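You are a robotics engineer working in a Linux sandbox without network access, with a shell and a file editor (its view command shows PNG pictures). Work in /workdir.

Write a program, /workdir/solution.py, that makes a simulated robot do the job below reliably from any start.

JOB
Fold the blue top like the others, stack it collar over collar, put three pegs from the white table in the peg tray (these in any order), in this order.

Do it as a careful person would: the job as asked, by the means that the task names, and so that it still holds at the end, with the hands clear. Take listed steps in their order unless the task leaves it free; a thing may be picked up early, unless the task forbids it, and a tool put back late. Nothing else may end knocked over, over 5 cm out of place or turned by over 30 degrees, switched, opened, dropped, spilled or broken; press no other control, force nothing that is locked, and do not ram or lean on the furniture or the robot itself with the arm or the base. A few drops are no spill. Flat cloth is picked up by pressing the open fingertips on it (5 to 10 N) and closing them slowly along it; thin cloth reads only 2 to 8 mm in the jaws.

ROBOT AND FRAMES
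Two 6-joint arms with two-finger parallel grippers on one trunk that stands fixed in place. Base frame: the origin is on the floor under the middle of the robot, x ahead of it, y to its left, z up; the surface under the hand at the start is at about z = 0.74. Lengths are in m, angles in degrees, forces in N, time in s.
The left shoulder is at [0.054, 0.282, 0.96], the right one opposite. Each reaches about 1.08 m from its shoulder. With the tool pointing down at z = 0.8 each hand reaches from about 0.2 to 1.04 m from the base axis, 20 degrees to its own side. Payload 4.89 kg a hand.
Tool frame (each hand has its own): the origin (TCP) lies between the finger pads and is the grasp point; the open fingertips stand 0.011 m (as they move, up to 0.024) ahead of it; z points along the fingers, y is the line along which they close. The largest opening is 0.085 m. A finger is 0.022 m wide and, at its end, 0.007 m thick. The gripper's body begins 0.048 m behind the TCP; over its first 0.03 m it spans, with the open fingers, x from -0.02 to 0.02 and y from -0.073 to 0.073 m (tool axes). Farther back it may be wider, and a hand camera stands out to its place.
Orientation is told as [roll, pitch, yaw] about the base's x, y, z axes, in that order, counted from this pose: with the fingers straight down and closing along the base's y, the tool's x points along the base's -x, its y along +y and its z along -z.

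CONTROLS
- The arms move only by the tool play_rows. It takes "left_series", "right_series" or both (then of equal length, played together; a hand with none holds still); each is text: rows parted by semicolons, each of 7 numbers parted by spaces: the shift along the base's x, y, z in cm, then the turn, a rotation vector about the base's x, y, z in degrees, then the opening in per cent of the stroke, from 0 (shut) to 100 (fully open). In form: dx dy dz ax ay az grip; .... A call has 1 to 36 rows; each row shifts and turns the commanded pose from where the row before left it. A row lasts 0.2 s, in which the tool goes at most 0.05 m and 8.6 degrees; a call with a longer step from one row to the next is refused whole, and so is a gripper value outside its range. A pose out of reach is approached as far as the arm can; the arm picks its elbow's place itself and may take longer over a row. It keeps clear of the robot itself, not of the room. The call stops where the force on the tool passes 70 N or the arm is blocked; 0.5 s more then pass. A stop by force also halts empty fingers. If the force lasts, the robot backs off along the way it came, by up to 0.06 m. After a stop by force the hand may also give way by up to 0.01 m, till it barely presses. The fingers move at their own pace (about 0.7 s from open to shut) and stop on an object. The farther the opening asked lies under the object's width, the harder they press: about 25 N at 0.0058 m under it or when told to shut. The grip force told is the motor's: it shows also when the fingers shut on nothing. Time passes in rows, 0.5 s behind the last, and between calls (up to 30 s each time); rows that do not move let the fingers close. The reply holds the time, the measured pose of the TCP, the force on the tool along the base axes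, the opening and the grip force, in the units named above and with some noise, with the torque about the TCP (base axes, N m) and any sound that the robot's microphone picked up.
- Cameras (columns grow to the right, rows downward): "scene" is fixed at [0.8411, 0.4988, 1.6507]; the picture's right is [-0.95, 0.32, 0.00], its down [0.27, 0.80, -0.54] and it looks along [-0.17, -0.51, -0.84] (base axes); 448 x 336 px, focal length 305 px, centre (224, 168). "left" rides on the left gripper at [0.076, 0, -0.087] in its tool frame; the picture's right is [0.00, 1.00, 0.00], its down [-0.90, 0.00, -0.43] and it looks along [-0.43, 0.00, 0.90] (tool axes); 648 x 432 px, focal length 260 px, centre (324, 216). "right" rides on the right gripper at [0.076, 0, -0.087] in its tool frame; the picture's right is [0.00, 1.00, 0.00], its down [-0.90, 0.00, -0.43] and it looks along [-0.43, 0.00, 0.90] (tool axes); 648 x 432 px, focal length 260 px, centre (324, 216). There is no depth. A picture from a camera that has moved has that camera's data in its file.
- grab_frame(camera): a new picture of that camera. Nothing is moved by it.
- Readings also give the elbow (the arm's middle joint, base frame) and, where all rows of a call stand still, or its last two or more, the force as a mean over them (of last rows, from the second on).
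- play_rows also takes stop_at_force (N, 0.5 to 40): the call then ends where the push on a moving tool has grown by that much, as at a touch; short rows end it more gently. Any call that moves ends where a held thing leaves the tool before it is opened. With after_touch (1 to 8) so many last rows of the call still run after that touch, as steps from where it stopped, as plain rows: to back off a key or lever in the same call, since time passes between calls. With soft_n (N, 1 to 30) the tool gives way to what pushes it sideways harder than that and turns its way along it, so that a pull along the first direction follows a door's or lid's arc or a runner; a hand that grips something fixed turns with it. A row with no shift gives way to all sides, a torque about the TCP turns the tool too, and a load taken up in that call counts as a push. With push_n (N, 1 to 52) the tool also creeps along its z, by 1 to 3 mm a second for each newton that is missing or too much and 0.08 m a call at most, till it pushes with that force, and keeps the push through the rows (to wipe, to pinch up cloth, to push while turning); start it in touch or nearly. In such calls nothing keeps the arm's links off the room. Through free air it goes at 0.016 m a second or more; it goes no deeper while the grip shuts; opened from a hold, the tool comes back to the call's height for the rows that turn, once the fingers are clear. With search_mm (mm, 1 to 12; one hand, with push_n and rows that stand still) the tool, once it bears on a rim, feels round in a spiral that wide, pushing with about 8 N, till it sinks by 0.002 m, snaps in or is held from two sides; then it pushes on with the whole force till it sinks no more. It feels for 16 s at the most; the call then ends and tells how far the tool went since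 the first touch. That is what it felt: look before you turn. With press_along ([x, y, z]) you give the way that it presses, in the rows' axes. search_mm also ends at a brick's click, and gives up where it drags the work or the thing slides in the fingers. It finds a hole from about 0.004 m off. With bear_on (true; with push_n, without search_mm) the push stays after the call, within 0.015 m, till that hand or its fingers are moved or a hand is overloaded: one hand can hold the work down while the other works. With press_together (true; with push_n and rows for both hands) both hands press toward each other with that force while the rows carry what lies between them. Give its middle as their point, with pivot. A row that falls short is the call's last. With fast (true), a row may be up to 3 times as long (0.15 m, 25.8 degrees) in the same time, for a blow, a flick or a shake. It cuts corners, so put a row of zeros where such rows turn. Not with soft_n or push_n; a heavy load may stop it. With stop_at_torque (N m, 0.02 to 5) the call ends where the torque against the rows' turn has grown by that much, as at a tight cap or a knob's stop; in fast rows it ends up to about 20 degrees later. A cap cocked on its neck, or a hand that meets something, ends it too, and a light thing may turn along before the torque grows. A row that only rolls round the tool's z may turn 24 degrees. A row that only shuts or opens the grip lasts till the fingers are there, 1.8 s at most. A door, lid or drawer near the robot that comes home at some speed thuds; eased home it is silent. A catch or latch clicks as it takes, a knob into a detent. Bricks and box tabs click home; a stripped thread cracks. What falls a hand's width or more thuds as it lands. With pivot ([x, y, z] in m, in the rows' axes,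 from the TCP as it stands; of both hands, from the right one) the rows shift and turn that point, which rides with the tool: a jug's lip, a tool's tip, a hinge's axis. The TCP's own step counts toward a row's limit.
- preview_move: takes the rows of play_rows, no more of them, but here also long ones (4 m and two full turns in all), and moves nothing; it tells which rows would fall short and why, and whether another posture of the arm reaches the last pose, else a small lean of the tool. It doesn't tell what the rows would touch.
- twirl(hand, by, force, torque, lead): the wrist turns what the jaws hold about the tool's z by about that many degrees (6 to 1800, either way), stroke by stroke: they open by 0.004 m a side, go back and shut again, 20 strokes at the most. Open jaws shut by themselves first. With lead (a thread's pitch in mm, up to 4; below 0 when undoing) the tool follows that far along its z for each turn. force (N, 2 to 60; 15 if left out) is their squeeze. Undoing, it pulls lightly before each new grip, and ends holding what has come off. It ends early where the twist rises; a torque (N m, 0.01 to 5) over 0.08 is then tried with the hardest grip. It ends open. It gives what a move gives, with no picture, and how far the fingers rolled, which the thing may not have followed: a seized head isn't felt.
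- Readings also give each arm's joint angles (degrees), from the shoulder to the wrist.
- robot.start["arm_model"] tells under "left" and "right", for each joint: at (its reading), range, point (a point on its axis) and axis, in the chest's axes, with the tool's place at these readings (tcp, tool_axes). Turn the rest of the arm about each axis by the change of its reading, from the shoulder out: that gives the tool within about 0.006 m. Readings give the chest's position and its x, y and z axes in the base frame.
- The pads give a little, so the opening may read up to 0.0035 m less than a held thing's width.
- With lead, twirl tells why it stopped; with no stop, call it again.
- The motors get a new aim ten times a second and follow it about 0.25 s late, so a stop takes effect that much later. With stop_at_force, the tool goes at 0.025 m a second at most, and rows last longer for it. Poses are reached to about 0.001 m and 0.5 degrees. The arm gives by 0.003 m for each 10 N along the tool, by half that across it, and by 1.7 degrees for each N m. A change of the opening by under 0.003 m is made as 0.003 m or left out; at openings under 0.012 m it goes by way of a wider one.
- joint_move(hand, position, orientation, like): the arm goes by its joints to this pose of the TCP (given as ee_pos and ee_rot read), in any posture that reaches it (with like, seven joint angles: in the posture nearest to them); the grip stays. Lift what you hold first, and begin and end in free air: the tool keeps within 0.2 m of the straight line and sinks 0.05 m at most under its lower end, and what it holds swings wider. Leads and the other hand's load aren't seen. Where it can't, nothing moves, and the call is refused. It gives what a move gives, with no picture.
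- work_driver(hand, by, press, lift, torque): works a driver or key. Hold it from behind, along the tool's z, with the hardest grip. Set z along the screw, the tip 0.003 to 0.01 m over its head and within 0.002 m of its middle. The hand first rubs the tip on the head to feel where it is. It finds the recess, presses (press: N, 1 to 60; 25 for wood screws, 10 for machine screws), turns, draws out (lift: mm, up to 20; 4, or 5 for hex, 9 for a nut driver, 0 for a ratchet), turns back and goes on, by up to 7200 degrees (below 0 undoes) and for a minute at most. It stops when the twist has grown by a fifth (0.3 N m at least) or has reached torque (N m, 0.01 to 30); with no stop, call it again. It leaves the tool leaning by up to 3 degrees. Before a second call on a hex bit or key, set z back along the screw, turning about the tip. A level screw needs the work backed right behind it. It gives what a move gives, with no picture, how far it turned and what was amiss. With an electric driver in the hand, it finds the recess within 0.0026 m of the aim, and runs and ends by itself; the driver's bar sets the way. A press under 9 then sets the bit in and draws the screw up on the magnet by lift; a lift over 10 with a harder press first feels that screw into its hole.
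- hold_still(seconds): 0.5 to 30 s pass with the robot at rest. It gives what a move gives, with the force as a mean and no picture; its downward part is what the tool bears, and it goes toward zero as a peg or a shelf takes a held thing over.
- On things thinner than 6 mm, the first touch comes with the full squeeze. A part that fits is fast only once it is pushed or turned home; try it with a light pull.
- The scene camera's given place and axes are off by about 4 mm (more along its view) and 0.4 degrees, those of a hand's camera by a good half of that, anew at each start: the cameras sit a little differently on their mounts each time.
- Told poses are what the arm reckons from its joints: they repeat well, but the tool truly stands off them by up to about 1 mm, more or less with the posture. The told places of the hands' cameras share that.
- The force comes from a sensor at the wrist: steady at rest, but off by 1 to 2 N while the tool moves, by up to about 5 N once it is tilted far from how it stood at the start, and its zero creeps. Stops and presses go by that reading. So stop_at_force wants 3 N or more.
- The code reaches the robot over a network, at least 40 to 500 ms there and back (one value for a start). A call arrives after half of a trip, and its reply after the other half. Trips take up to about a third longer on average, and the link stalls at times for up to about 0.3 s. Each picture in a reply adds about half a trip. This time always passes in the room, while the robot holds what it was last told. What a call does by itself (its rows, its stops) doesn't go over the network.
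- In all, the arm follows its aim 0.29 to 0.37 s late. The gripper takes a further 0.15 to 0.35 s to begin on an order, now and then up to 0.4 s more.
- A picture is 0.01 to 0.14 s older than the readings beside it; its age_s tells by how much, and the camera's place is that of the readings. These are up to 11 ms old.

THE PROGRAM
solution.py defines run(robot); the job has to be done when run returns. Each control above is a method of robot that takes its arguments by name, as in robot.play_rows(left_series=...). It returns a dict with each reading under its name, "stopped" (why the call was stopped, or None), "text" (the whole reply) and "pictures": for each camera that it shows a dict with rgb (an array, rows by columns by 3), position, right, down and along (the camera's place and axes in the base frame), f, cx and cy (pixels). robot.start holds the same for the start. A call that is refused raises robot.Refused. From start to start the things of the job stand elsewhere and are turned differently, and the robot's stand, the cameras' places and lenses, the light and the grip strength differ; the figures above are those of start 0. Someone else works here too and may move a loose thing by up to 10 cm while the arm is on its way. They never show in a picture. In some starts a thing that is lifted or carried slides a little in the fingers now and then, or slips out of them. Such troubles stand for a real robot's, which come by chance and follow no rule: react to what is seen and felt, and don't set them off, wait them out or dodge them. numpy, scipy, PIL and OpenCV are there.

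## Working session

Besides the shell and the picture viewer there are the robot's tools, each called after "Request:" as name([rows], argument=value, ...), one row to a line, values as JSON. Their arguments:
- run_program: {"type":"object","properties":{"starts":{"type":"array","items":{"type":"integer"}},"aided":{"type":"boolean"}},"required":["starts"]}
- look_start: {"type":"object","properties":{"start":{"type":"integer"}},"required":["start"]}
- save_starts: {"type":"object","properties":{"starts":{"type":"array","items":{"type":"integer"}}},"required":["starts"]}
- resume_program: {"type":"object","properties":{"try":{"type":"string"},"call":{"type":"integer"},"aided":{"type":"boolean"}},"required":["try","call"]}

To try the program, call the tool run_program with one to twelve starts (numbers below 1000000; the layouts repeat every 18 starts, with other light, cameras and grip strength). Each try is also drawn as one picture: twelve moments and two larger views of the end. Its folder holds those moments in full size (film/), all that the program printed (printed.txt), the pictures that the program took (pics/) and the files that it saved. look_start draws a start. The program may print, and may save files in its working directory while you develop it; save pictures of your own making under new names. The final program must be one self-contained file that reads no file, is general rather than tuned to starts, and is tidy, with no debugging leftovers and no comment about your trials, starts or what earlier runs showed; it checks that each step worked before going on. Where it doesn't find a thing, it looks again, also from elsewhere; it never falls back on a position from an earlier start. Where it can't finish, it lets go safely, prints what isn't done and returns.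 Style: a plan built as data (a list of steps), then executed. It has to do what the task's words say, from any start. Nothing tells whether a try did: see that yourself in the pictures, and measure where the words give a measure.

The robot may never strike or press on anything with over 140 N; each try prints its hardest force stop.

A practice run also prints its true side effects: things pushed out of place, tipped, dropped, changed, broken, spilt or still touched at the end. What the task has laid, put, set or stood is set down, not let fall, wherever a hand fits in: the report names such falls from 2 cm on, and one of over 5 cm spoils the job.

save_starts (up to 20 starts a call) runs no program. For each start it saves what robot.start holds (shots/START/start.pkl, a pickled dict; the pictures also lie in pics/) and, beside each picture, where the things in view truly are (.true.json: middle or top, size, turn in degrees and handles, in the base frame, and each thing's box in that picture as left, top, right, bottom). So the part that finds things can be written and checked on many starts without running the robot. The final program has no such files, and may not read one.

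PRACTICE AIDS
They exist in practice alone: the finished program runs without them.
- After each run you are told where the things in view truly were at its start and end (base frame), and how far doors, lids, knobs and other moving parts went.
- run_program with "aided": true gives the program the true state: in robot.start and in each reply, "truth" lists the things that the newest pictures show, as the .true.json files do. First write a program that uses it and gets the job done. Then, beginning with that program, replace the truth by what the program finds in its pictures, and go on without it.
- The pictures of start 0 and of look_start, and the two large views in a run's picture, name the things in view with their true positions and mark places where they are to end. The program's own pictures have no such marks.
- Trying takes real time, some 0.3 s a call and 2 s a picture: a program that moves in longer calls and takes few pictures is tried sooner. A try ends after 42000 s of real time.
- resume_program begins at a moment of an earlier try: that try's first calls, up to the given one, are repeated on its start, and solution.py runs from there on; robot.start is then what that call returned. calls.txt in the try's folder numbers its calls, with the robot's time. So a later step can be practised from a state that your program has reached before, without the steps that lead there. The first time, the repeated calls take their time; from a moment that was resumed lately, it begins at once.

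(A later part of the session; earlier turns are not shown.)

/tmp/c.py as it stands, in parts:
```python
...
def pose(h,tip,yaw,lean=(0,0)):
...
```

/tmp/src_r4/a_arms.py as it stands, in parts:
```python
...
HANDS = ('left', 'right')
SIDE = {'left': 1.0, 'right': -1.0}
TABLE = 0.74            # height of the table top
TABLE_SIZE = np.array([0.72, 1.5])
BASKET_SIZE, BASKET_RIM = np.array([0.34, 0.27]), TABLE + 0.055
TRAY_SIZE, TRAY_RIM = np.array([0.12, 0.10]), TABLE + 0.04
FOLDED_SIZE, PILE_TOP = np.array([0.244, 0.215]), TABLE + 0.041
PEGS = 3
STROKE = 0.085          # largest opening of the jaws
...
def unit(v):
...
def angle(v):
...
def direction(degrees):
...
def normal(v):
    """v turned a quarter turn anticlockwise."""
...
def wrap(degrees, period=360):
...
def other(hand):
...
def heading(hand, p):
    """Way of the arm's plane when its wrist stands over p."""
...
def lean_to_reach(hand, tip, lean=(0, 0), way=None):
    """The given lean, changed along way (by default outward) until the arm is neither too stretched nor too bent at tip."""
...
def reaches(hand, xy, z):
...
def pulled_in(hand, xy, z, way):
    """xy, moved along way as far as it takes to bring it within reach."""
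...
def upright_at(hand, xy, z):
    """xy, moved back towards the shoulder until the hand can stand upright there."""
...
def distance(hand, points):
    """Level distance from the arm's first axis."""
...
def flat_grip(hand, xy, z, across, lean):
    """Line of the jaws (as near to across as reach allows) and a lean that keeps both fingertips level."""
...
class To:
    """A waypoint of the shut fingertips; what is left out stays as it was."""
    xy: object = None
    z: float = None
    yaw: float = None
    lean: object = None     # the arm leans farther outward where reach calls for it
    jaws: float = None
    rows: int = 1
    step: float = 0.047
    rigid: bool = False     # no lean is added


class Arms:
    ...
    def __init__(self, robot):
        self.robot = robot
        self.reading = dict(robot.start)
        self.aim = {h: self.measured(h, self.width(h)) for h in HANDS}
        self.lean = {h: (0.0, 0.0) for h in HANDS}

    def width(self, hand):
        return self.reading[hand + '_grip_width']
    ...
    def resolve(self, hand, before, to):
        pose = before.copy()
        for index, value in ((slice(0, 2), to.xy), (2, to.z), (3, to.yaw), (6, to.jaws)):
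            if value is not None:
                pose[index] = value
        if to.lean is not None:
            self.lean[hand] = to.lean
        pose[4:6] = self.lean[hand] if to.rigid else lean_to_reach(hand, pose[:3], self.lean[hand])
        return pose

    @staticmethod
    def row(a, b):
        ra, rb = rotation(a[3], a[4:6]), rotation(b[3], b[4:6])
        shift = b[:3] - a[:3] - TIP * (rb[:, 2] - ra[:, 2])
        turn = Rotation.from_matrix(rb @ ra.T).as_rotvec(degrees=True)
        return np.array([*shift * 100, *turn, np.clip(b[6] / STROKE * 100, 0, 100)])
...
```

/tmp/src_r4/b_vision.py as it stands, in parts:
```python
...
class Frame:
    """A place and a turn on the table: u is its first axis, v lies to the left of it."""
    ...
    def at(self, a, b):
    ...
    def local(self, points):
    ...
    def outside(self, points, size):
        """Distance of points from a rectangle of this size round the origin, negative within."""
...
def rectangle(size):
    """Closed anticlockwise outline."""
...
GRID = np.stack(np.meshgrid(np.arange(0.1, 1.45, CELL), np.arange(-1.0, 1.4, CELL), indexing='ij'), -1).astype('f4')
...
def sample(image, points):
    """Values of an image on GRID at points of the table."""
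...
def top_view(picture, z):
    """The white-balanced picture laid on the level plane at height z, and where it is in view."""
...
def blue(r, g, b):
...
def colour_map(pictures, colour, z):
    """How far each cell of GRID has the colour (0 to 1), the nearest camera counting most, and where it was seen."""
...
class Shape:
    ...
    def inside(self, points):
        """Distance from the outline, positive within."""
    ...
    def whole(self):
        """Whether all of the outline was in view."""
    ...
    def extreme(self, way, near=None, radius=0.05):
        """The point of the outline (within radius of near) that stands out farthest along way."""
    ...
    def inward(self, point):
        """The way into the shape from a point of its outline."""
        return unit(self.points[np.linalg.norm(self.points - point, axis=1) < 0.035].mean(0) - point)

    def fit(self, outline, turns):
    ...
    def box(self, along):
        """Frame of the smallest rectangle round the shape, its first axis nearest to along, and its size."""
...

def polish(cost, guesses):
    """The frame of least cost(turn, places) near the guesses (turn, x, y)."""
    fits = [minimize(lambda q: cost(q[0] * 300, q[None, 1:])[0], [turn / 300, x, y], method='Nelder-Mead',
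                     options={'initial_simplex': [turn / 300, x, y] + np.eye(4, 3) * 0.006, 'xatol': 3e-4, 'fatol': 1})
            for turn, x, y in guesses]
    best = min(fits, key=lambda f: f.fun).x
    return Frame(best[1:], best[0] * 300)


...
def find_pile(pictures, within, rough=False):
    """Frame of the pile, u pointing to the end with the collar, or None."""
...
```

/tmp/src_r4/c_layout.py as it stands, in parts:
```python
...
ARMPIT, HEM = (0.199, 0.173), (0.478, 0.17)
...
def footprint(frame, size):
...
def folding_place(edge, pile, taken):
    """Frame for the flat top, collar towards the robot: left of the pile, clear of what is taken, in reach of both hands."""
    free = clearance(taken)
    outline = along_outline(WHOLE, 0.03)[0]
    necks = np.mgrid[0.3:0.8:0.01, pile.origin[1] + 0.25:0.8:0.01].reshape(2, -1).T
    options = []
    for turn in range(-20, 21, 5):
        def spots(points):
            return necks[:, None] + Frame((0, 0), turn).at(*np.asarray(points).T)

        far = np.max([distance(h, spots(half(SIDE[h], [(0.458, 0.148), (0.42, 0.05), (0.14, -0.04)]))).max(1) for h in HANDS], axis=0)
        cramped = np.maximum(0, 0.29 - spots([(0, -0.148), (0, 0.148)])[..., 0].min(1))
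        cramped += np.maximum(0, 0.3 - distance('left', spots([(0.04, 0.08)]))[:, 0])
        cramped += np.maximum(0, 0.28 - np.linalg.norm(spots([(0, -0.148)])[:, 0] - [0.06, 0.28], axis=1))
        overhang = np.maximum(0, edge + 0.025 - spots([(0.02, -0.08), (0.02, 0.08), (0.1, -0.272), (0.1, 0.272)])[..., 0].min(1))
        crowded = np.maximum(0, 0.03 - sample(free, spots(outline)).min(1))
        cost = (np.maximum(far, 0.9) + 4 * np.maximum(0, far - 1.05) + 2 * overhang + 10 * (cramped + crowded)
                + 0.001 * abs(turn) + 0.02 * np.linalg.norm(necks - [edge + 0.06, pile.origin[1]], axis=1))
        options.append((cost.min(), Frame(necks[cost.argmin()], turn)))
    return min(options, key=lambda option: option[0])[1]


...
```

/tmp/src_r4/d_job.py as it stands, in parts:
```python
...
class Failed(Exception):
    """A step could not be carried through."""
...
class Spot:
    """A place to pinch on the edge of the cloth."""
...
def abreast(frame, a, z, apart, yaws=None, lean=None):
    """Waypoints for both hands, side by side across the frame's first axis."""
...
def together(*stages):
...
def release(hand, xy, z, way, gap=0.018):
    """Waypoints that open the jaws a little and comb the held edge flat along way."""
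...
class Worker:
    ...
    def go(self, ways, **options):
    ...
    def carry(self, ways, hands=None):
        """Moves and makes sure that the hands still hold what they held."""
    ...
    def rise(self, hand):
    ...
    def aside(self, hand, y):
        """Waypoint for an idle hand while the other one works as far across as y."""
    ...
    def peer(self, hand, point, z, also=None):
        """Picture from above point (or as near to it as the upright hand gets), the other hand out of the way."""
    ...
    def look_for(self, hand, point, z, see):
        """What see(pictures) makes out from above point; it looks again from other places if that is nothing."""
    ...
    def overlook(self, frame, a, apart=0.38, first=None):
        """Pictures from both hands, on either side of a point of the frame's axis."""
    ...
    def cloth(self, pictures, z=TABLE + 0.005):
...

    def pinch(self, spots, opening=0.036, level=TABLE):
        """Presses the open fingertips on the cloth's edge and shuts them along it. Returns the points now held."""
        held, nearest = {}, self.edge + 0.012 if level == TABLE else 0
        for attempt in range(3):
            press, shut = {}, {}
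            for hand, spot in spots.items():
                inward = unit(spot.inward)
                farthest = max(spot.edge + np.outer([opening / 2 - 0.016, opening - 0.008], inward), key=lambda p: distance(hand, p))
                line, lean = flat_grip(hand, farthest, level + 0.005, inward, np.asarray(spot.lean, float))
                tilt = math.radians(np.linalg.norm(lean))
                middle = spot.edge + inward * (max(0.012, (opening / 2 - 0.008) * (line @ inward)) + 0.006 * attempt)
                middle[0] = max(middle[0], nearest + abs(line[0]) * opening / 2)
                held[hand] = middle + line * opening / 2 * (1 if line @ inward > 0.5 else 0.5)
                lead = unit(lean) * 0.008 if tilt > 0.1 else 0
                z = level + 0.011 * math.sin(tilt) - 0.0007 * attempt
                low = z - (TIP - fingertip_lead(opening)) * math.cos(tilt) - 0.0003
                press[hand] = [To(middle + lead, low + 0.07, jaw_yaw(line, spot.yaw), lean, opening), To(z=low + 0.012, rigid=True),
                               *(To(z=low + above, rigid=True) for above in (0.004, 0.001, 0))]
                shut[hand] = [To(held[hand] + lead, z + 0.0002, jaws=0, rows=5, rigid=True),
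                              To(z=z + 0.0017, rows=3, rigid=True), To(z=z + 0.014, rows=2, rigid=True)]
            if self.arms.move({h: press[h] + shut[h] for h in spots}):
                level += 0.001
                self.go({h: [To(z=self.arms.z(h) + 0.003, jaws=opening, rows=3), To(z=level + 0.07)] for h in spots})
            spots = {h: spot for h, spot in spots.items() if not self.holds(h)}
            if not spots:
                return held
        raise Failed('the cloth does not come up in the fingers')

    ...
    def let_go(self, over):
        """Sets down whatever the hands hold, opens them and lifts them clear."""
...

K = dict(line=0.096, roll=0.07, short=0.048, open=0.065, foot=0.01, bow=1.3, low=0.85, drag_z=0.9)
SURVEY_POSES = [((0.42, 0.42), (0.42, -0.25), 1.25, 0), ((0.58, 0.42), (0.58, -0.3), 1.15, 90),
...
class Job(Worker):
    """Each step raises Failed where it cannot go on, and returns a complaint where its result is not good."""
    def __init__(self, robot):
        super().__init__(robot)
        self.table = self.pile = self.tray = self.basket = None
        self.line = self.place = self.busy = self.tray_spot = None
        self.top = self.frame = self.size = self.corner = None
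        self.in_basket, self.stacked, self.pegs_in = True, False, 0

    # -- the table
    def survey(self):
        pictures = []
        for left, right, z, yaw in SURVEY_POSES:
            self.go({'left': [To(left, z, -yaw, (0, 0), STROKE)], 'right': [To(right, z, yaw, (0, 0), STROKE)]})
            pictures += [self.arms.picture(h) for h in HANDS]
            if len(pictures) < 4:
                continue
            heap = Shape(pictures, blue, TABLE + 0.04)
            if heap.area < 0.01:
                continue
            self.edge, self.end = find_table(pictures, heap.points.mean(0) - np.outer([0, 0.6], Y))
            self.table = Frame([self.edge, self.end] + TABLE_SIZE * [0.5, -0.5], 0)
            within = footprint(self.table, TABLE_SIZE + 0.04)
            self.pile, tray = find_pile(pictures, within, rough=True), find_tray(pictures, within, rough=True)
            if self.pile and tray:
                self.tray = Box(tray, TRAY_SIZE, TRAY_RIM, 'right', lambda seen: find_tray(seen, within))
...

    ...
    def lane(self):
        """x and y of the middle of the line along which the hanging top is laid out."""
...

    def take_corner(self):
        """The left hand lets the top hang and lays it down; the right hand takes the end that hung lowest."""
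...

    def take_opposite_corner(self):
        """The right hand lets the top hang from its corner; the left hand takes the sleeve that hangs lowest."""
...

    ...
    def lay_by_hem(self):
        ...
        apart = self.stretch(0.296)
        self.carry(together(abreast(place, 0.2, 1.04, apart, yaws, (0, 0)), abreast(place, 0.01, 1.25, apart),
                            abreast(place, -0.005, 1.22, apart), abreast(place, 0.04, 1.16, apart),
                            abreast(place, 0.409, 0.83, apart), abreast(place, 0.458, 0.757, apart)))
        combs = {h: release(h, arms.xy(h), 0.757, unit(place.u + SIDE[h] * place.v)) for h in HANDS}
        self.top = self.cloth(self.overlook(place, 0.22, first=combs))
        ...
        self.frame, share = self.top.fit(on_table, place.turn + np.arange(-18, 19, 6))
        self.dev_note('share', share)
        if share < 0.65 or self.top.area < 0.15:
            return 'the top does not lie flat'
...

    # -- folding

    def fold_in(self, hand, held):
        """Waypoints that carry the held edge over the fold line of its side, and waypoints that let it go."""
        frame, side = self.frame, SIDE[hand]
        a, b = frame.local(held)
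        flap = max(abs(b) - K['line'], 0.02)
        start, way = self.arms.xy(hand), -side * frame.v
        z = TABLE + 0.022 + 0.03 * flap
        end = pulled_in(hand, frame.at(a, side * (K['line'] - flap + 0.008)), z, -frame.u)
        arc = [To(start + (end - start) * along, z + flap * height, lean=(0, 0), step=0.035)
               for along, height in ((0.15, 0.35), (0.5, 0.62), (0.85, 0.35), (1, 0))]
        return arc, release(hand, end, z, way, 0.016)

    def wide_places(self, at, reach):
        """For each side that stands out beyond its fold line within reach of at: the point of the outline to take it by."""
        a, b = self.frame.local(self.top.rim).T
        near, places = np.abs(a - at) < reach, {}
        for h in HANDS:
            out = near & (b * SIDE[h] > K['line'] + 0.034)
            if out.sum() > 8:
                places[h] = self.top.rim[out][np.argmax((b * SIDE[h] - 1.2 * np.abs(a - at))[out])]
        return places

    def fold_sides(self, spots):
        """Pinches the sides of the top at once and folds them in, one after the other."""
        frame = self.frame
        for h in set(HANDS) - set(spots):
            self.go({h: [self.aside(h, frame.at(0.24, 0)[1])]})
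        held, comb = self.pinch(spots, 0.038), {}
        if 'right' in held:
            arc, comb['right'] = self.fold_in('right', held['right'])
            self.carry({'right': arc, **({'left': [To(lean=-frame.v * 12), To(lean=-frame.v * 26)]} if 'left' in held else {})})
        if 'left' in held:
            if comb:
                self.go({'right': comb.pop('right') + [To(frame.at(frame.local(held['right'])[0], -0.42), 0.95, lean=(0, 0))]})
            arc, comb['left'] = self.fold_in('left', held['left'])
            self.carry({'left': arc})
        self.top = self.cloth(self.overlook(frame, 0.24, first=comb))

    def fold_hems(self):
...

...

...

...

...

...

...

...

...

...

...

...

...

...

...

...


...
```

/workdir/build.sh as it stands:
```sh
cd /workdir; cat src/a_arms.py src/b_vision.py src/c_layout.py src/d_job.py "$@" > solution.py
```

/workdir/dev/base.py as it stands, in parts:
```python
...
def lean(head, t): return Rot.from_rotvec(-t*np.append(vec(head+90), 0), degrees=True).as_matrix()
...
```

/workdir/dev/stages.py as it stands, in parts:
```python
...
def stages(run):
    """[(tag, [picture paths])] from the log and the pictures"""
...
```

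```bash
cd /workdir; python3 - <<'E'
def sub(p, old, new, n=1):
    s=open(p).read(); assert s.count(old)>=1, (p, old[:60]); open(p,'w').write(s.replace(old,new,n))
A='src/a_arms.py'
sub(A,"""FOLDED_SIZE, PILE_TOP = np.array([0.244, 0.215]), TABLE + 0.041
""","""PILE_SIZE, PILE_TOP = np.array([0.244, 0.215]), TABLE + 0.041
FOLDED_SIZE = np.array([0.228, 0.202])  # of one top on the pile
""")
sub(A,"""        self.lean = {h: (0.0, 0.0) for h in HANDS}
""","""        self.lean = {h: (0.0, 0.0) for h in HANDS}
        self.wall = math.inf    # x of the wall behind the table, once the table is found
""")
sub(A,"""        pose[4:6] = self.lean[hand] if to.rigid else lean_to_reach(hand, pose[:3], self.lean[hand])
        return pose
""","""        pose[4:6] = self.lean[hand] if to.rigid else lean_to_reach(hand, pose[:3], self.lean[hand])
        along, across = direction(pose[3])
        room = self.wall - 0.012 - max(0.047, 0.073 * abs(across) + 0.02 * abs(along), -0.105 * along)
        if pose[0] > room and not to.rigid:
            pose[4] = max(pose[4], min(25, math.degrees((pose[0] - room) / 0.07)))
        pose[0] = min(pose[0], room + 0.07 * math.radians(max(pose[4], 0)))
        return pose
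""")
sub(A,"""    lean: object = None     # the arm leans farther outward where reach calls for it""","""    lean: object = None     # the hand leans farther outward where reach or the wall calls for it""")
import re
for p in ('src/b_vision.py','src/c_layout.py','src/d_job.py','dev/m2.py'):
    s=open(p).read(); open(p,'w').write(s.replace('FOLDED_SIZE','PILE_SIZE'))
B='src/b_vision.py'
sub(B,"""        return unit(self.points[np.linalg.norm(self.points - point, axis=1) < 0.035].mean(0) - point)
""","""        return unit(self.points[np.linalg.norm(self.points - point, axis=1) < 0.035].mean(0) - point + 1e-5 * X)
""")
sub(B,'''def polish(cost, guesses):''','''class Bundle(Frame):
    """The folded top as a picture from above shows it; u points to the end with the collar."""

    def __init__(self, picture, shape, z, along):
        frame, self.size = shape.box(along)
        super().__init__(frame.origin, frame.turn)
        self.picture, self.shape, self.rim = picture, shape, frame.local(shape.rim)
        rgb, _ = top_view(picture, z)
        grey = np.log(rgb[..., 2] + 0.05)
        self.collar, self.collar_shows = self.find_collar(cv2.GaussianBlur(grey, (0, 0), 0.7))
        printed = cv2.dilate((blue(*cv2.split(rgb)) < 0.5).astype('u1'), np.ones((9, 9))) > 0
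        slopes = np.hypot(*np.gradient(cv2.GaussianBlur(grey, (0, 0), 1.5)))[(shape.depth > 0.012) & ~printed]
        self.roughness = slopes.sum() / max(len(slopes), 1)

    def find_collar(self, grey):
        """Middle of the dark half circle of the collar's seam, and how much of that seam shows."""
        arc = np.array([direction(self.turn + turn) for turn in range(120, 241, 6)])
        necks = np.mgrid[0.04:self.size[0] / 2 + 0.015:0.003, -0.08:0.081:0.003].reshape(2, -1).T
        scores = []
        for radius in (0.058, 0.064):
            inner, on, outer = (sample(grey, self.at(*necks.T)[:, None] + arc * (radius + d)) for d in (-0.007, 0, 0.007))
            scores.append(np.tanh(((inner + outer) / 2 - on) / 0.05).mean(1))
        scores = np.max(scores, axis=0)
        return necks[scores.argmax()], scores.max()

    def fault(self):
        """What keeps it from being neatly folded, or None."""
        if np.any(np.abs(self.size - FOLDED_SIZE) > [0.018, 0.022]):
            return 'the folded top measures %.3f by %.3f m' % tuple(self.size)
        if self.shape.area < 0.88 * self.size.prod():
            return 'the folded top is not square'
        if np.max(np.abs(self.rim) - self.size / 2) > 0.0145:
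            return 'something sticks out of the folded top'
        if self.collar_shows < 0.64 or abs(self.collar[1]) > 0.024 or self.collar[0] < self.size[0] / 2 - 0.042:
            return 'the collar does not show in the middle'
        return 'the folded top is rumpled' if self.roughness > 0.037 else None


def polish(cost, guesses):''')
sub(B,"outline = rectangle(PILE_SIZE - 0.016)","outline = rectangle(FOLDED_SIZE)")
C='src/c_layout.py'
sub(C,"""        crowded = np.maximum(0, 0.03 - sample(free, spots(outline)).min(1))
""","""        walled = np.maximum(0, spots([(0.458, -0.148), (0.458, 0.148)])[..., 0].max(1) - edge - WALL + 0.085)
        crowded = np.maximum(0, 0.03 - sample(free, spots(outline)).min(1))
""")
sub(C,"+ 2 * overhang + 10 *","+ 2 * (overhang + walled) + 10 *")
sub(A,"""TABLE_SIZE = np.array([0.72, 1.5])
""","""TABLE_SIZE = np.array([0.72, 1.5])
WALL = 0.74             # from the table's near edge to the wall behind it
""")

D='src/d_job.py'; s=open(D).read()
def cut(s, start, end, new):
    i=s.index(start); j=s.index(end,i) if end else len(s); return s[:i]+new+s[j:]
s=s.replace("K = dict(line=0.096, roll=0.07, short=0.048, open=0.065, foot=0.01, bow=1.3, low=0.85, drag_z=0.9)","K = dict(hem=0.094, sleeve=0.09, tuck=0.21, flush=0.006, two=1, foot=0.018, bow=1.4, low=0.85, drag_z=0.89)")
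s=s.replace("""        self.top = self.frame = self.size = self.corner = None
        self.in_basket, self.stacked, self.pegs_in = True, False, 0
""","""        self.top = self.frame = self.bundle = self.corner = None
        self.in_basket, self.stacked, self.grabs, self.pegs_in = True, False, 0, 0

    def recover(self):
        \"\"\"Empties the hands after a failure and forgets how the top lay.\"\"\"
        self.let_go(self.line.at(0.2, 0) if self.line else np.array([0.6, 0.0]))
        self.top = None
""")
s=s.replace("""            self.table = Frame([self.edge, self.end] + TABLE_SIZE * [0.5, -0.5], 0)
""","""            self.table, self.arms.wall = Frame([self.edge, self.end] + TABLE_SIZE * [0.5, -0.5], 0), self.edge + WALL
""")
s=s.replace('''    def pinch(self, spots,''','''    def make_way(self, hand, *points):
        """Brings the hand over the first of the points, and the other hand clear of them all."""
        across = min((p[1] for p in points), key=lambda y: SIDE[hand] * y)
        self.go({other(hand): [self.rise(other(hand)), self.aside(other(hand), across)], hand: [self.rise(hand), To(points[0], 0.95)]})

    def pinch(self, spots,''',1)
s=cut(s,"    def take_corner(self):","    def take_opposite_corner",'''    def out_of_basket(self):
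        """Waypoints with which the left hand lifts the top out of the basket and trails it along the lane; None if it is not in there."""
        basket, (x, y) = self.basket, self.lane()
        picture = self.peer('left', basket.origin, 1.1, (x, y - 0.08))
        heap = self.cloth([picture], TABLE + 0.04)
        if basket.outside(heap.points.mean(0), BASKET_SIZE) > 0:
            return None
        basket.see([picture])
        xy = basket.origin if heap.inside(basket.origin)[0] > 0.04 else heap.points.mean(0)
        z = TABLE + max(0.026 - 0.002 * self.grabs, 0.014)
        self.grabs += 1
        self.go({'left': [To(xy, 0.86, wrap(basket.turn, 180), jaws=0.06)], 'right': [To([x, y - 0.38], 1.02, 90)]})
        return [To(z=z), To(xy + Y * 0.004, z + 0.001, jaws=0, rows=3), To(z=z + 0.004, rows=4), To(xy - Y * 0.05, 1.076),
                To([x, y - 0.08], 1.056, 0), To([x, y - 0.06], 0.996), To([x, y + 0.18], 0.836)]

    def off_the_table(self):
        """Pinches the top where it lies, by its upper half if that can be told. Returns the hand and its waypoints along the lane."""
        x, y = self.lane()
        top = (self.cloth([self.peer('right', self.pile.origin, 1.15)], PILE_TOP + 0.015) if self.stacked
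               else self.cloth(self.overlook(self.line, 0.2)))
        by_print = self.corner is None and len(top.marks) > 100
        wanted = np.median(top.marks, axis=0) if by_print else top.extreme(Y - X) if self.corner is None else self.corner
        points = top.points if by_print or self.stacked else top.rim
        points = points[np.abs(self.pile.outside(points, PILE_SIZE)) > 0.04]
        if len(points) == 0:
            raise Failed('there is no place to take the top by')
        point, self.corner = points[np.linalg.norm(points - wanted, axis=1).argmin()], None
        on_pile = self.pile.outside(point, PILE_SIZE) < 0
        hand = 'left' if distance('left', point) < max(0.98, distance('right', point)) else 'right'
        high, low = np.array([x, y - 0.18]), pulled_in(hand, np.array([x, y + 0.24]), 0.82, -Y)
        self.make_way(hand, point, high, low)
        inward = normal(direction(heading(hand, point))) if by_print else top.inward(point)
        self.pinch({hand: Spot(point - inward * 0.01 * by_print, inward, heading(hand, point))},
                   level=(PILE_TOP if on_pile else TABLE) + 0.004 * by_print)
        return hand, [To(z=0.87), To(z=1.2) if on_pile else To([x, y - 0.1], 1.1), To(high, 1.31, 0, direction(heading(hand, high)) * 40),
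                      To(rows=2), To([x, y - 0.16], 1.27), To(low, 0.82, lean=(0, 0))]

    def take_corner(self):
        """Lets the top hang and lays it down; the right hand takes the end that hung lowest."""
        arms, (x, y) = self.arms, self.lane()
        hand, way = 'left', self.in_basket and self.out_of_basket()
        if not way:
            self.in_basket = False
            hand, way = self.off_the_table()
        held, view = way[-1].xy, To([x, y - 0.08], 1.05, 90, (0, 0), STROKE)
        self.carry({hand: way, **({'right': [To()] * (len(way) - 1) + [view]} if hand == 'left' else {})}, [hand])
        self.in_basket = self.stacked = False
        if hand == 'right':
            self.go({'right': [To(z=0.78), To(jaws=0.04, rows=3), To(z=0.9), view]})
        top = self.cloth([arms.picture('right')])
        rim = top.rim[top.rim[:, 1] < held[1] - 0.05]
        if len(rim) == 0:
            raise Failed('the top did not trail out')
        end = rim[np.linalg.norm(rim - held, axis=1).argmax()]
        end = top.extreme(end - held, end)
        inward = unit(top.inward(end) + unit(held - end))
        self.pinch({'right': Spot(end, inward, angle(inward) - 90)})

''')
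s=cut(s,"        self.carry(together(abreast(place, 0.2, 1.04, apart, yaws, (0, 0))","        combs = {h: release(h, arms.xy(h), 0.757, unit","""        stages = [abreast(place, a, z, apart, yaws, (0, 0))
                  for a, z in ((0.2, 1.04), (0.01, 1.25), (-0.005, 1.22), (0.04, 1.16), (0.409, 0.83), (0.458, 0.757))]
        for stage in stages[1:4]:
            stage['right'].lean = -15 * place.u     # keeps that wrist off the left upper arm
        self.carry(together(*stages))
""")
s=s.replace("        self.dev_note('share', share)\n","")
s=cut(s,"    # -- folding\n",None,'''    # -- folding

    def outline(self):
        """The top's outline along and across its frame."""
        self.top = self.top or self.cloth(self.overlook(self.frame, 0.24))
        return self.frame.local(self.top.rim).T

    def side_at(self, hand, at):
        """How far the top's side stands out from its middle."""
        a, b = self.outline()
        return np.max(SIDE[hand] * b[np.abs(a - at) < 0.01], initial=0.0)

    def fold_in(self, hand, held, line):
        """Waypoints that carry the held edge over the fold line of its side, and waypoints that let it go."""
        frame, side, thickness = self.frame, SIDE[hand], self.arms.width(hand)
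        a, b = frame.local(held)
        if abs(b) > line + 0.03:
            line += np.clip(5 * (thickness - 0.0037), 0, 0.016)     # a thick wad takes more of the body along
        flap = max(abs(b) - line, 0.02)
        start, way = self.arms.xy(hand), -side * frame.v
        z = TABLE + 0.022 + 0.03 * flap
        end = pulled_in(hand, frame.at(a, side * (line - flap + 0.008)), z, -frame.u)
        arc = [To(start + (end - start) * along, z + flap * height, lean=(0, 0), step=0.035)
               for along, height in ((0.15, 0.35), (0.5, 0.62), (0.85, 0.35), (1, 0))]
        return arc, release(hand, end, z, way, 0.016 if abs(b) > line else 0.026)

    def wide_places(self, at, reach):
        """For each side that is not yet folded in within reach of at: the point of the outline to take it by."""
        a, b = self.outline()
        near, places = np.abs(a - at) < reach, {}
        for h in HANDS:
            out = near & (b * SIDE[h] > 0.128)
            if out.sum() > 8:
                places[h] = self.top.rim[out][np.argmax((b * SIDE[h] - 1.2 * np.abs(a - at))[out])]
        return places

    def fold_sides(self, spots, line):
        """Pinches the sides of the top at once and folds them in, one after the other."""
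        frame = self.frame
        for h in set(HANDS) - set(spots):
            self.go({h: [self.aside(h, frame.at(0.24, 0)[1])]})
        held, comb = self.pinch(spots, 0.038), {}
        if 'right' in held:
            arc, comb['right'] = self.fold_in('right', held['right'], line)
            self.carry({'right': arc, **({'left': [To(lean=-frame.v * 12), To(lean=-frame.v * 26)]} if 'left' in held else {})})
        if 'left' in held:
            if comb:
                self.go({'right': comb.pop('right') + [To(frame.at(frame.local(held['right'])[0], -0.42), 0.95, lean=(0, 0))]})
            arc, comb['left'] = self.fold_in('left', held['left'], line)
            self.carry({'left': arc})
        self.top = self.cloth(self.overlook(frame, 0.24, first=comb))

    def side_spot(self, hand, a):
        while a > 0.36 and not reaches(hand, self.frame.at(a, SIDE[hand] * 0.06), TABLE + 0.022):
            a -= 0.005
        return Spot(self.frame.at(a, SIDE[hand] * self.side_at(hand, a)), -SIDE[hand] * self.frame.v, self.frame.turn)

    def fold_hems(self):
        spots = {h: self.side_spot(h, self.frame.local(point)[0]) for h, point in self.wide_places(HEM[0] - 0.04, 0.04).items()}
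        if spots:
            self.fold_sides(spots, K['hem'])
        return 'a corner of the hem still sticks out' if self.wide_places(HEM[0] - 0.02, 0.03) else None

    def fold_sleeves(self):
        frame = self.frame
        spots = {h: Spot(cuff, unit(self.top.inward(cuff) - SIDE[h] * frame.v), frame.turn) for h, cuff in self.wide_places(0.16, 0.16).items()}
        if spots:
            self.fold_sides(spots, K['sleeve'])
        return 'a sleeve still sticks out' if self.wide_places(0.16, 0.16) else None

    def tuck_sides(self):
        """Rolls the sides farther in where they bulge between the sleeves and the hem."""
        places = np.arange(0.2, 0.31, 0.02)
        for _ in range(2):
            sides = np.array([[self.side_at(h, a) for a in places] for h in HANDS])
            if sides.sum(0).max() < K['tuck']:
                return
            hand = HANDS[sides.mean(1).argmax()]
            self.fold_sides({hand: self.side_spot(hand, 0.26)}, K['sleeve'])

    def take_end(self, frame, rim, end, grips, opening):
        """Pinches the far (1) or near (-1) end of an outline, each hand at its place across. Returns the held points in the frame."""
        spots = {}
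        for h, b in grips.items():
            a = end * np.max(end * rim[np.abs(rim[:, 1] - b) < 0.012, 0], initial=-0.15)
            spots[h] = Spot(frame.at(a, b), -end * frame.u, frame.turn - 90 * SIDE[h], -SIDE[h] * frame.v * 12)
        overhangs = min(spot.edge[0] for spot in spots.values()) < self.edge + 0.02
        held = self.pinch(spots, opening, TABLE + 0.0015 * overhangs)
        return {h: frame.local(point) + [0, 0.004 * SIDE[h]] for h, point in held.items()}

    def with_end(self, hand, frame, a, b, z, turn=0):
        """Waypoint for a hand that holds an end of the top."""
        return To(pulled_in(hand, frame.at(a, b), z, -frame.u), z, self.arms.yaw(hand) + turn, -SIDE[hand] * frame.v * 12, step=0.04)

    def fold_in_half(self):
        """Rolls the shoulders over onto the hem, low down so that the sleeves stay in; a top that lies far out is drawn nearer first."""
        arms, frame, z = self.arms, self.frame, TABLE + 0.038
        a, b = self.outline()
        end = (np.abs(b) < 0.07) & (a > 0.42)
        if not end.any() or a.min() > 0.085:
            raise Failed('the top no longer lies stretched out')
        hem = np.median(a[end])
        middle = (self.side_at('left', hem - 0.04) - self.side_at('right', hem - 0.04)) / 2
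        grips = {h: SIDE[h] * np.clip(self.side_at(h, 0.08) - 0.018, 0.052, 0.08) for h in HANDS}
        held = self.take_end(frame, np.c_[a, b], -1, grips, 0.048)
        back = 0
        while max(distance(h, frame.at(hem - back, SIDE[h] * 0.08)) for h in HANDS) > 0.98 and frame.at(-back, 0)[0] > 0.36:
            back += 0.005
        ways = {}
        for h, (a, b) in held.items():
            start, end = a - back - 0.006 * (back > 0), hem - back - a + K['flush']
            ways[h] = [self.with_end(h, frame, *place) for place in ((start, b, TABLE + 0.024), (start + 0.045, b, TABLE + 0.07),
                                                                     (end - 0.035, b + middle, TABLE + 0.07), (end, b + middle, z))]
        self.carry(ways)
        self.bundle = Frame(frame.at(hem - back - 0.115, middle), frame.turn)
        self.go({h: release(h, arms.xy(h), z, frame.u, 0.024) for h in HANDS})

    def inspect(self, place, ground):
        """Looks at the folded top from above. Returns what is wrong with it, or None."""
        def see(pictures):
            top = self.cloth(pictures, ground + 0.017)
            return top.whole() and Bundle(pictures[0], top, ground + 0.022, place.u)

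        self.bundle = self.look_for(min(HANDS, key=lambda h: distance(h, place.origin)), place.origin, ground + 0.3, see)
        self.top = self.bundle.shape
        return self.bundle.fault()

    def check_fold(self):
        return self.inspect(self.bundle, TABLE)

    # -- stacking

    def see_pile(self):
        self.pile = self.look_for('right', self.pile.origin, 1.08, lambda seen: find_pile(seen, footprint(self.table, TABLE_SIZE)))

    def stack(self):
        if self.top is None and self.check_fold():
            raise Failed('the top has come unfolded')
        self.see_pile()
        if K['two'] and (K['two'] > 1 or reaches('left', self.pile.at(0.03, 0.08), PILE_TOP + 0.06)):
            self.carry_onto_pile()
        else:
            self.pull_onto_pile()

    def carry_onto_pile(self):
        """Lets the folded top hang from its collar end in both hands and lays it on the pile, the fold first."""
        arms, bundle, pile, z = self.arms, self.bundle, self.pile, PILE_TOP + 0.026
        self.go({h: [To(upright_at(h, bundle.at(0.08, 0.15 * SIDE[h]), 0.95), 0.95, bundle.turn - 90 * SIDE[h])] for h in HANDS})
        grips = {h: np.clip(bundle.collar[1], -0.008, 0.008) + 0.07 * SIDE[h] for h in HANDS}
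        held = self.take_end(bundle, bundle.rim, 1, grips, np.clip(bundle.size[0] / 2 - bundle.collar[0] + 0.046, 0.06, 0.078))
        hang = np.mean([a for a, _ in held.values()]) + bundle.size[0] / 2
        lift = [(-0.015, TABLE + 0.06), (-0.5 * hang, TABLE + 0.85 * hang), (-0.8 * hang, PILE_TOP + hang + 0.03)]
        self.carry({h: [self.with_end(h, bundle, a + shift, b, height) for shift, height in lift] for h, (a, b) in held.items()})
        foot = K['foot'] - hang
        lay = [(foot, PILE_TOP + hang + 0.03), (foot, PILE_TOP + hang + 0.005)]
        lay += [(foot * (1 - along), z + (PILE_TOP + hang - z) * (1 - along ** K['bow'])) for along in np.arange(0.125, 1.01, 0.125)]
        ways = {h: [self.with_end(h, pile, a + shift + 0.006, b + 0.002, height, pile.turn - bundle.turn) for shift, height in lay]
                for h, (a, b) in held.items()}
        shared = sum(reaches('left', pile.at(*held['left'] + [shift + 0.006, 0]), height) for shift, height in lay)
        self.carry({h: ways[h][:shared] for h in HANDS})
        self.stacked = True
        self.go({'left': release('left', arms.xy('left'), arms.z('left'), pile.u, 0.035),
                 'right': ways['right'][shared:][-1:] + release('right', ways['right'][-1].xy, z, pile.u, 0.035)})

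    def pull_onto_pile(self):
        """Draws the folded top onto the pile by its side, with the right hand alone."""
        arms, bundle, pile, z = self.arms, self.bundle, self.pile, PILE_TOP + 0.022
        edge = bundle.at(0, np.min(bundle.rim[np.abs(bundle.rim[:, 0]) < 0.015, 1], initial=0.0))
        self.make_way('right', edge, pile.at(0, -0.15))
        line, _ = flat_grip('right', edge + bundle.v * 0.042, TABLE + 0.005, bundle.v, np.zeros(2))
        held = self.pinch({'right': Spot(edge - bundle.u * 0.025 * (line @ bundle.u), bundle.v, bundle.turn)}, 0.05)['right']
        a, b = bundle.local(held) + [0, -0.012]
        yaw = arms.yaw('right') + pile.turn - bundle.turn
        self.carry({'right': [To(held - bundle.v * 0.02, K['low']), To(pile.at(a, 0.13), K['low'], yaw, (0, 0)), To(pile.at(a, 0.03), K['drag_z']),
                              To(pile.at(a, b + 0.02), PILE_TOP + 0.055, step=0.03), To(pile.at(a, b), z, rows=2)]})
        self.stacked = True
        self.go({'right': release('right', arms.xy('right'), z, -pile.v, 0.035)})

    def stack_edges(self):
        """The top's edge at two places of each side of the pile: (how far it stops short, the point, the way out)."""
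        pile, edges = self.pile, []
        rim = pile.local(self.top.rim)
        level, _ = colour_map([self.bundle.picture], yellow, PILE_TOP - 0.006)
        bare = cv2.erode(((level > 0.5) & (self.top.depth < 0) & footprint(pile, PILE_SIZE + 0.08)).astype('u1'), np.ones((2, 2)))
        bare = pile.local(GRID[bare > 0])
        for axis, way in enumerate((pile.u, pile.v)):
            for sign in (-1, 1):
                for across in (-0.07, 0.07):
                    near, below = (points[np.abs(points[:, 1 - axis] - across) < 0.012] for points in (rim, bare))
                    if len(near) == 0:
                        raise Failed('the top lies beside the pile')
                    point = near[np.argmax(sign * near[:, axis])]
                    edge = np.max(sign * below[:, axis], initial=FOLDED_SIZE[axis] / 2)
                    edges.append((edge - sign * point[axis], pile.at(*point), sign * way))
        return edges

    def tug(self, edge, way, length):
        """Draws an edge of the stacked top outward."""
        hand = min(HANDS, key=lambda h: distance(h, edge) + 0.05 * SIDE[h])
        self.make_way(hand, edge)
        self.pinch({hand: Spot(edge, -way, heading(hand, edge))}, 0.044, PILE_TOP + 0.002)
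        end, z = pulled_in(hand, self.arms.xy(hand) + way * length, PILE_TOP + 0.022, -way), PILE_TOP + 0.022
        self.carry({hand: [To((end + self.arms.xy(hand)) / 2, PILE_TOP + 0.04), To(end, z, rows=2)]})
        self.go({hand: release(hand, end, z, way, 0.035)})

    def square_up(self):
        """Checks the stack, and tugs at the top where it stops short of the pile's edge."""
        for tugs in range(3):
            fault = self.inspect(self.pile, PILE_TOP)
            edges = self.stack_edges()
            short, edge, way = max(edges, key=lambda e: e[0])
            if tugs == 2 or not 0.021 < short < 0.045 or min(distance(h, edge) for h in HANDS) > 1.03:
                break
            self.tug(edge, way, short)
        off = max(abs(e[0]) for e in edges)
        return fault or ('the top lies %.3f m off the edges of the pile' % off if off > 0.023 else None)


# ---------------------------------------------------------------- the plan

@dataclass(frozen=True)
class Step:
    name: str
    action: object
    tries: int = 1
    back_to: object = None      # the action to begin again with when the tries are used up
    tidying: bool = False       # done even when an earlier step has been given up


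PLAN = [
    Step('find the things on the table', Job.survey, tries=3),
    Step('put pegs that are in the way aside', Job.park_pegs, tries=6),
    Step('slide the basket out of the way', Job.make_room, tries=3),
    Step('take the top by a corner', Job.take_corner, tries=3, back_to=Job.take_corner),
    Step('take the opposite corner', Job.take_opposite_corner, back_to=Job.take_corner),
    Step('take both sleeves', Job.take_sleeves, back_to=Job.take_corner),
    Step('lay the top face down', Job.lay_by_sleeves, back_to=Job.take_corner),
    Step('lay the top out flat', Job.lay_by_hem, back_to=Job.take_corner),
    Step('fold the sides in', Job.fold_hems, tries=3, back_to=Job.take_corner),
    Step('fold the sleeves in', Job.fold_sleeves, tries=3, back_to=Job.take_corner),
    Step('tuck in the bulges', Job.tuck_sides, tries=2, back_to=Job.take_corner),
    Step('fold the top in half', Job.fold_in_half, tries=2, back_to=Job.take_corner),
    Step('check that it is folded like the others', Job.check_fold, back_to=Job.take_corner),
    Step('stack it on the pile', Job.stack, tries=2, back_to=Job.take_corner),
    Step('square it up with the pile', Job.square_up, back_to=Job.take_corner),
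    Step('put the basket back', Job.put_back, tries=3, tidying=True),
    Step('put the pegs in the tray', Job.fill_tray, tries=6, tidying=True),
    Step('take the hands away', Job.withdraw, tries=2, tidying=True),
]

# Until when (s) the top is begun anew: to better a poor result, and after a failure.
TIME_TO_IMPROVE, TIME_TO_RECOVER = 620, 880


def attempt(job, step):
    """Carries out a step, again if need be. Returns what is wrong at the end, if anything, and whether that bars going on."""
    for _ in range(step.tries):
        try:
            complaint, failed = step.action(job), False
        except Failed as failure:
            complaint, failed = str(failure), True
            job.recover()
        if not complaint:
            break
    return complaint, failed


def run(robot):
    job = Job(robot)
    actions = [step.action for step in PLAN]
    open_points, index, given_up = {}, 0, False
    while index < len(PLAN):
        step = PLAN[index]
        index += 1
        if given_up and not (step.tidying and job.line):
            open_points[step.name] = 'not begun'
            continue
        complaint, failed = attempt(job, step)
        open_points[step.name] = complaint
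        if complaint and step.back_to and job.arms.reading['t'] < (TIME_TO_RECOVER if failed else TIME_TO_IMPROVE):
            index = actions.index(step.back_to)
        else:
            given_up = given_up or failed
    for name, complaint in open_points.items():
        if complaint:
            print('Not done: %s (%s)' % (name, complaint))
''')
open(D,'w').write(s)
E
sh build.sh; python3 -c "import solution"; grep -n "PILE_SIZE\|FOLDED_SIZE" solution.py | cut -c1-170
```

```text
18:PILE_SIZE, PILE_TOP = np.array([0.244, 0.215]), TABLE + 0.041
19:FOLDED_SIZE = np.array([0.228, 0.202])  # of one top on the pile
455:        if np.any(np.abs(self.size - FOLDED_SIZE) > [0.018, 0.022]):
523:    if top.area < 0.4 * PILE_SIZE.prod() or not (rough or top.whole()):
525:    outline = rectangle(FOLDED_SIZE)
880:        pile, tray = footprint(self.pile, PILE_SIZE + 0.015), footprint(self.tray, TRAY_SIZE)
881:        folded = rectangle(PILE_SIZE).T
898:        from_pile, top = self.pile.outside(GRID, PILE_SIZE), PILE_TOP + 0.02 * self.stacked
1032:        points = points[np.abs(self.pile.outside(points, PILE_SIZE)) > 0.04]
1036:        on_pile = self.pile.outside(point, PILE_SIZE) < 0
1330:        bare = cv2.erode(((level > 0.5) & (self.top.depth < 0) & footprint(pile, PILE_SIZE + 0.08)).astype('u1'), np.ones((2, 2)))
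1339:                    edge = np.max(sign * below[:, axis], initial=FOLDED_SIZE[axis] / 2)
```

```bash
cd /workdir; ls; ls src src/dev; wc -l src/*.py src/dev/*.py; cat src/build.sh
```

```text
build.sh
dev
pics
runs
shots
solution.py
src
start0
src:
a_arms.py
b_vision.py
c_layout.py
d_job.py
  245 src/a_arms.py
  312 src/b_vision.py
   73 src/c_layout.py
  802 src/d_job.py
 1432 totalls: cannot access 'src/dev': No such file or directory
wc: 'src/dev/*.py': No such file or directory
cat: src/build.sh: No such file or directory
```

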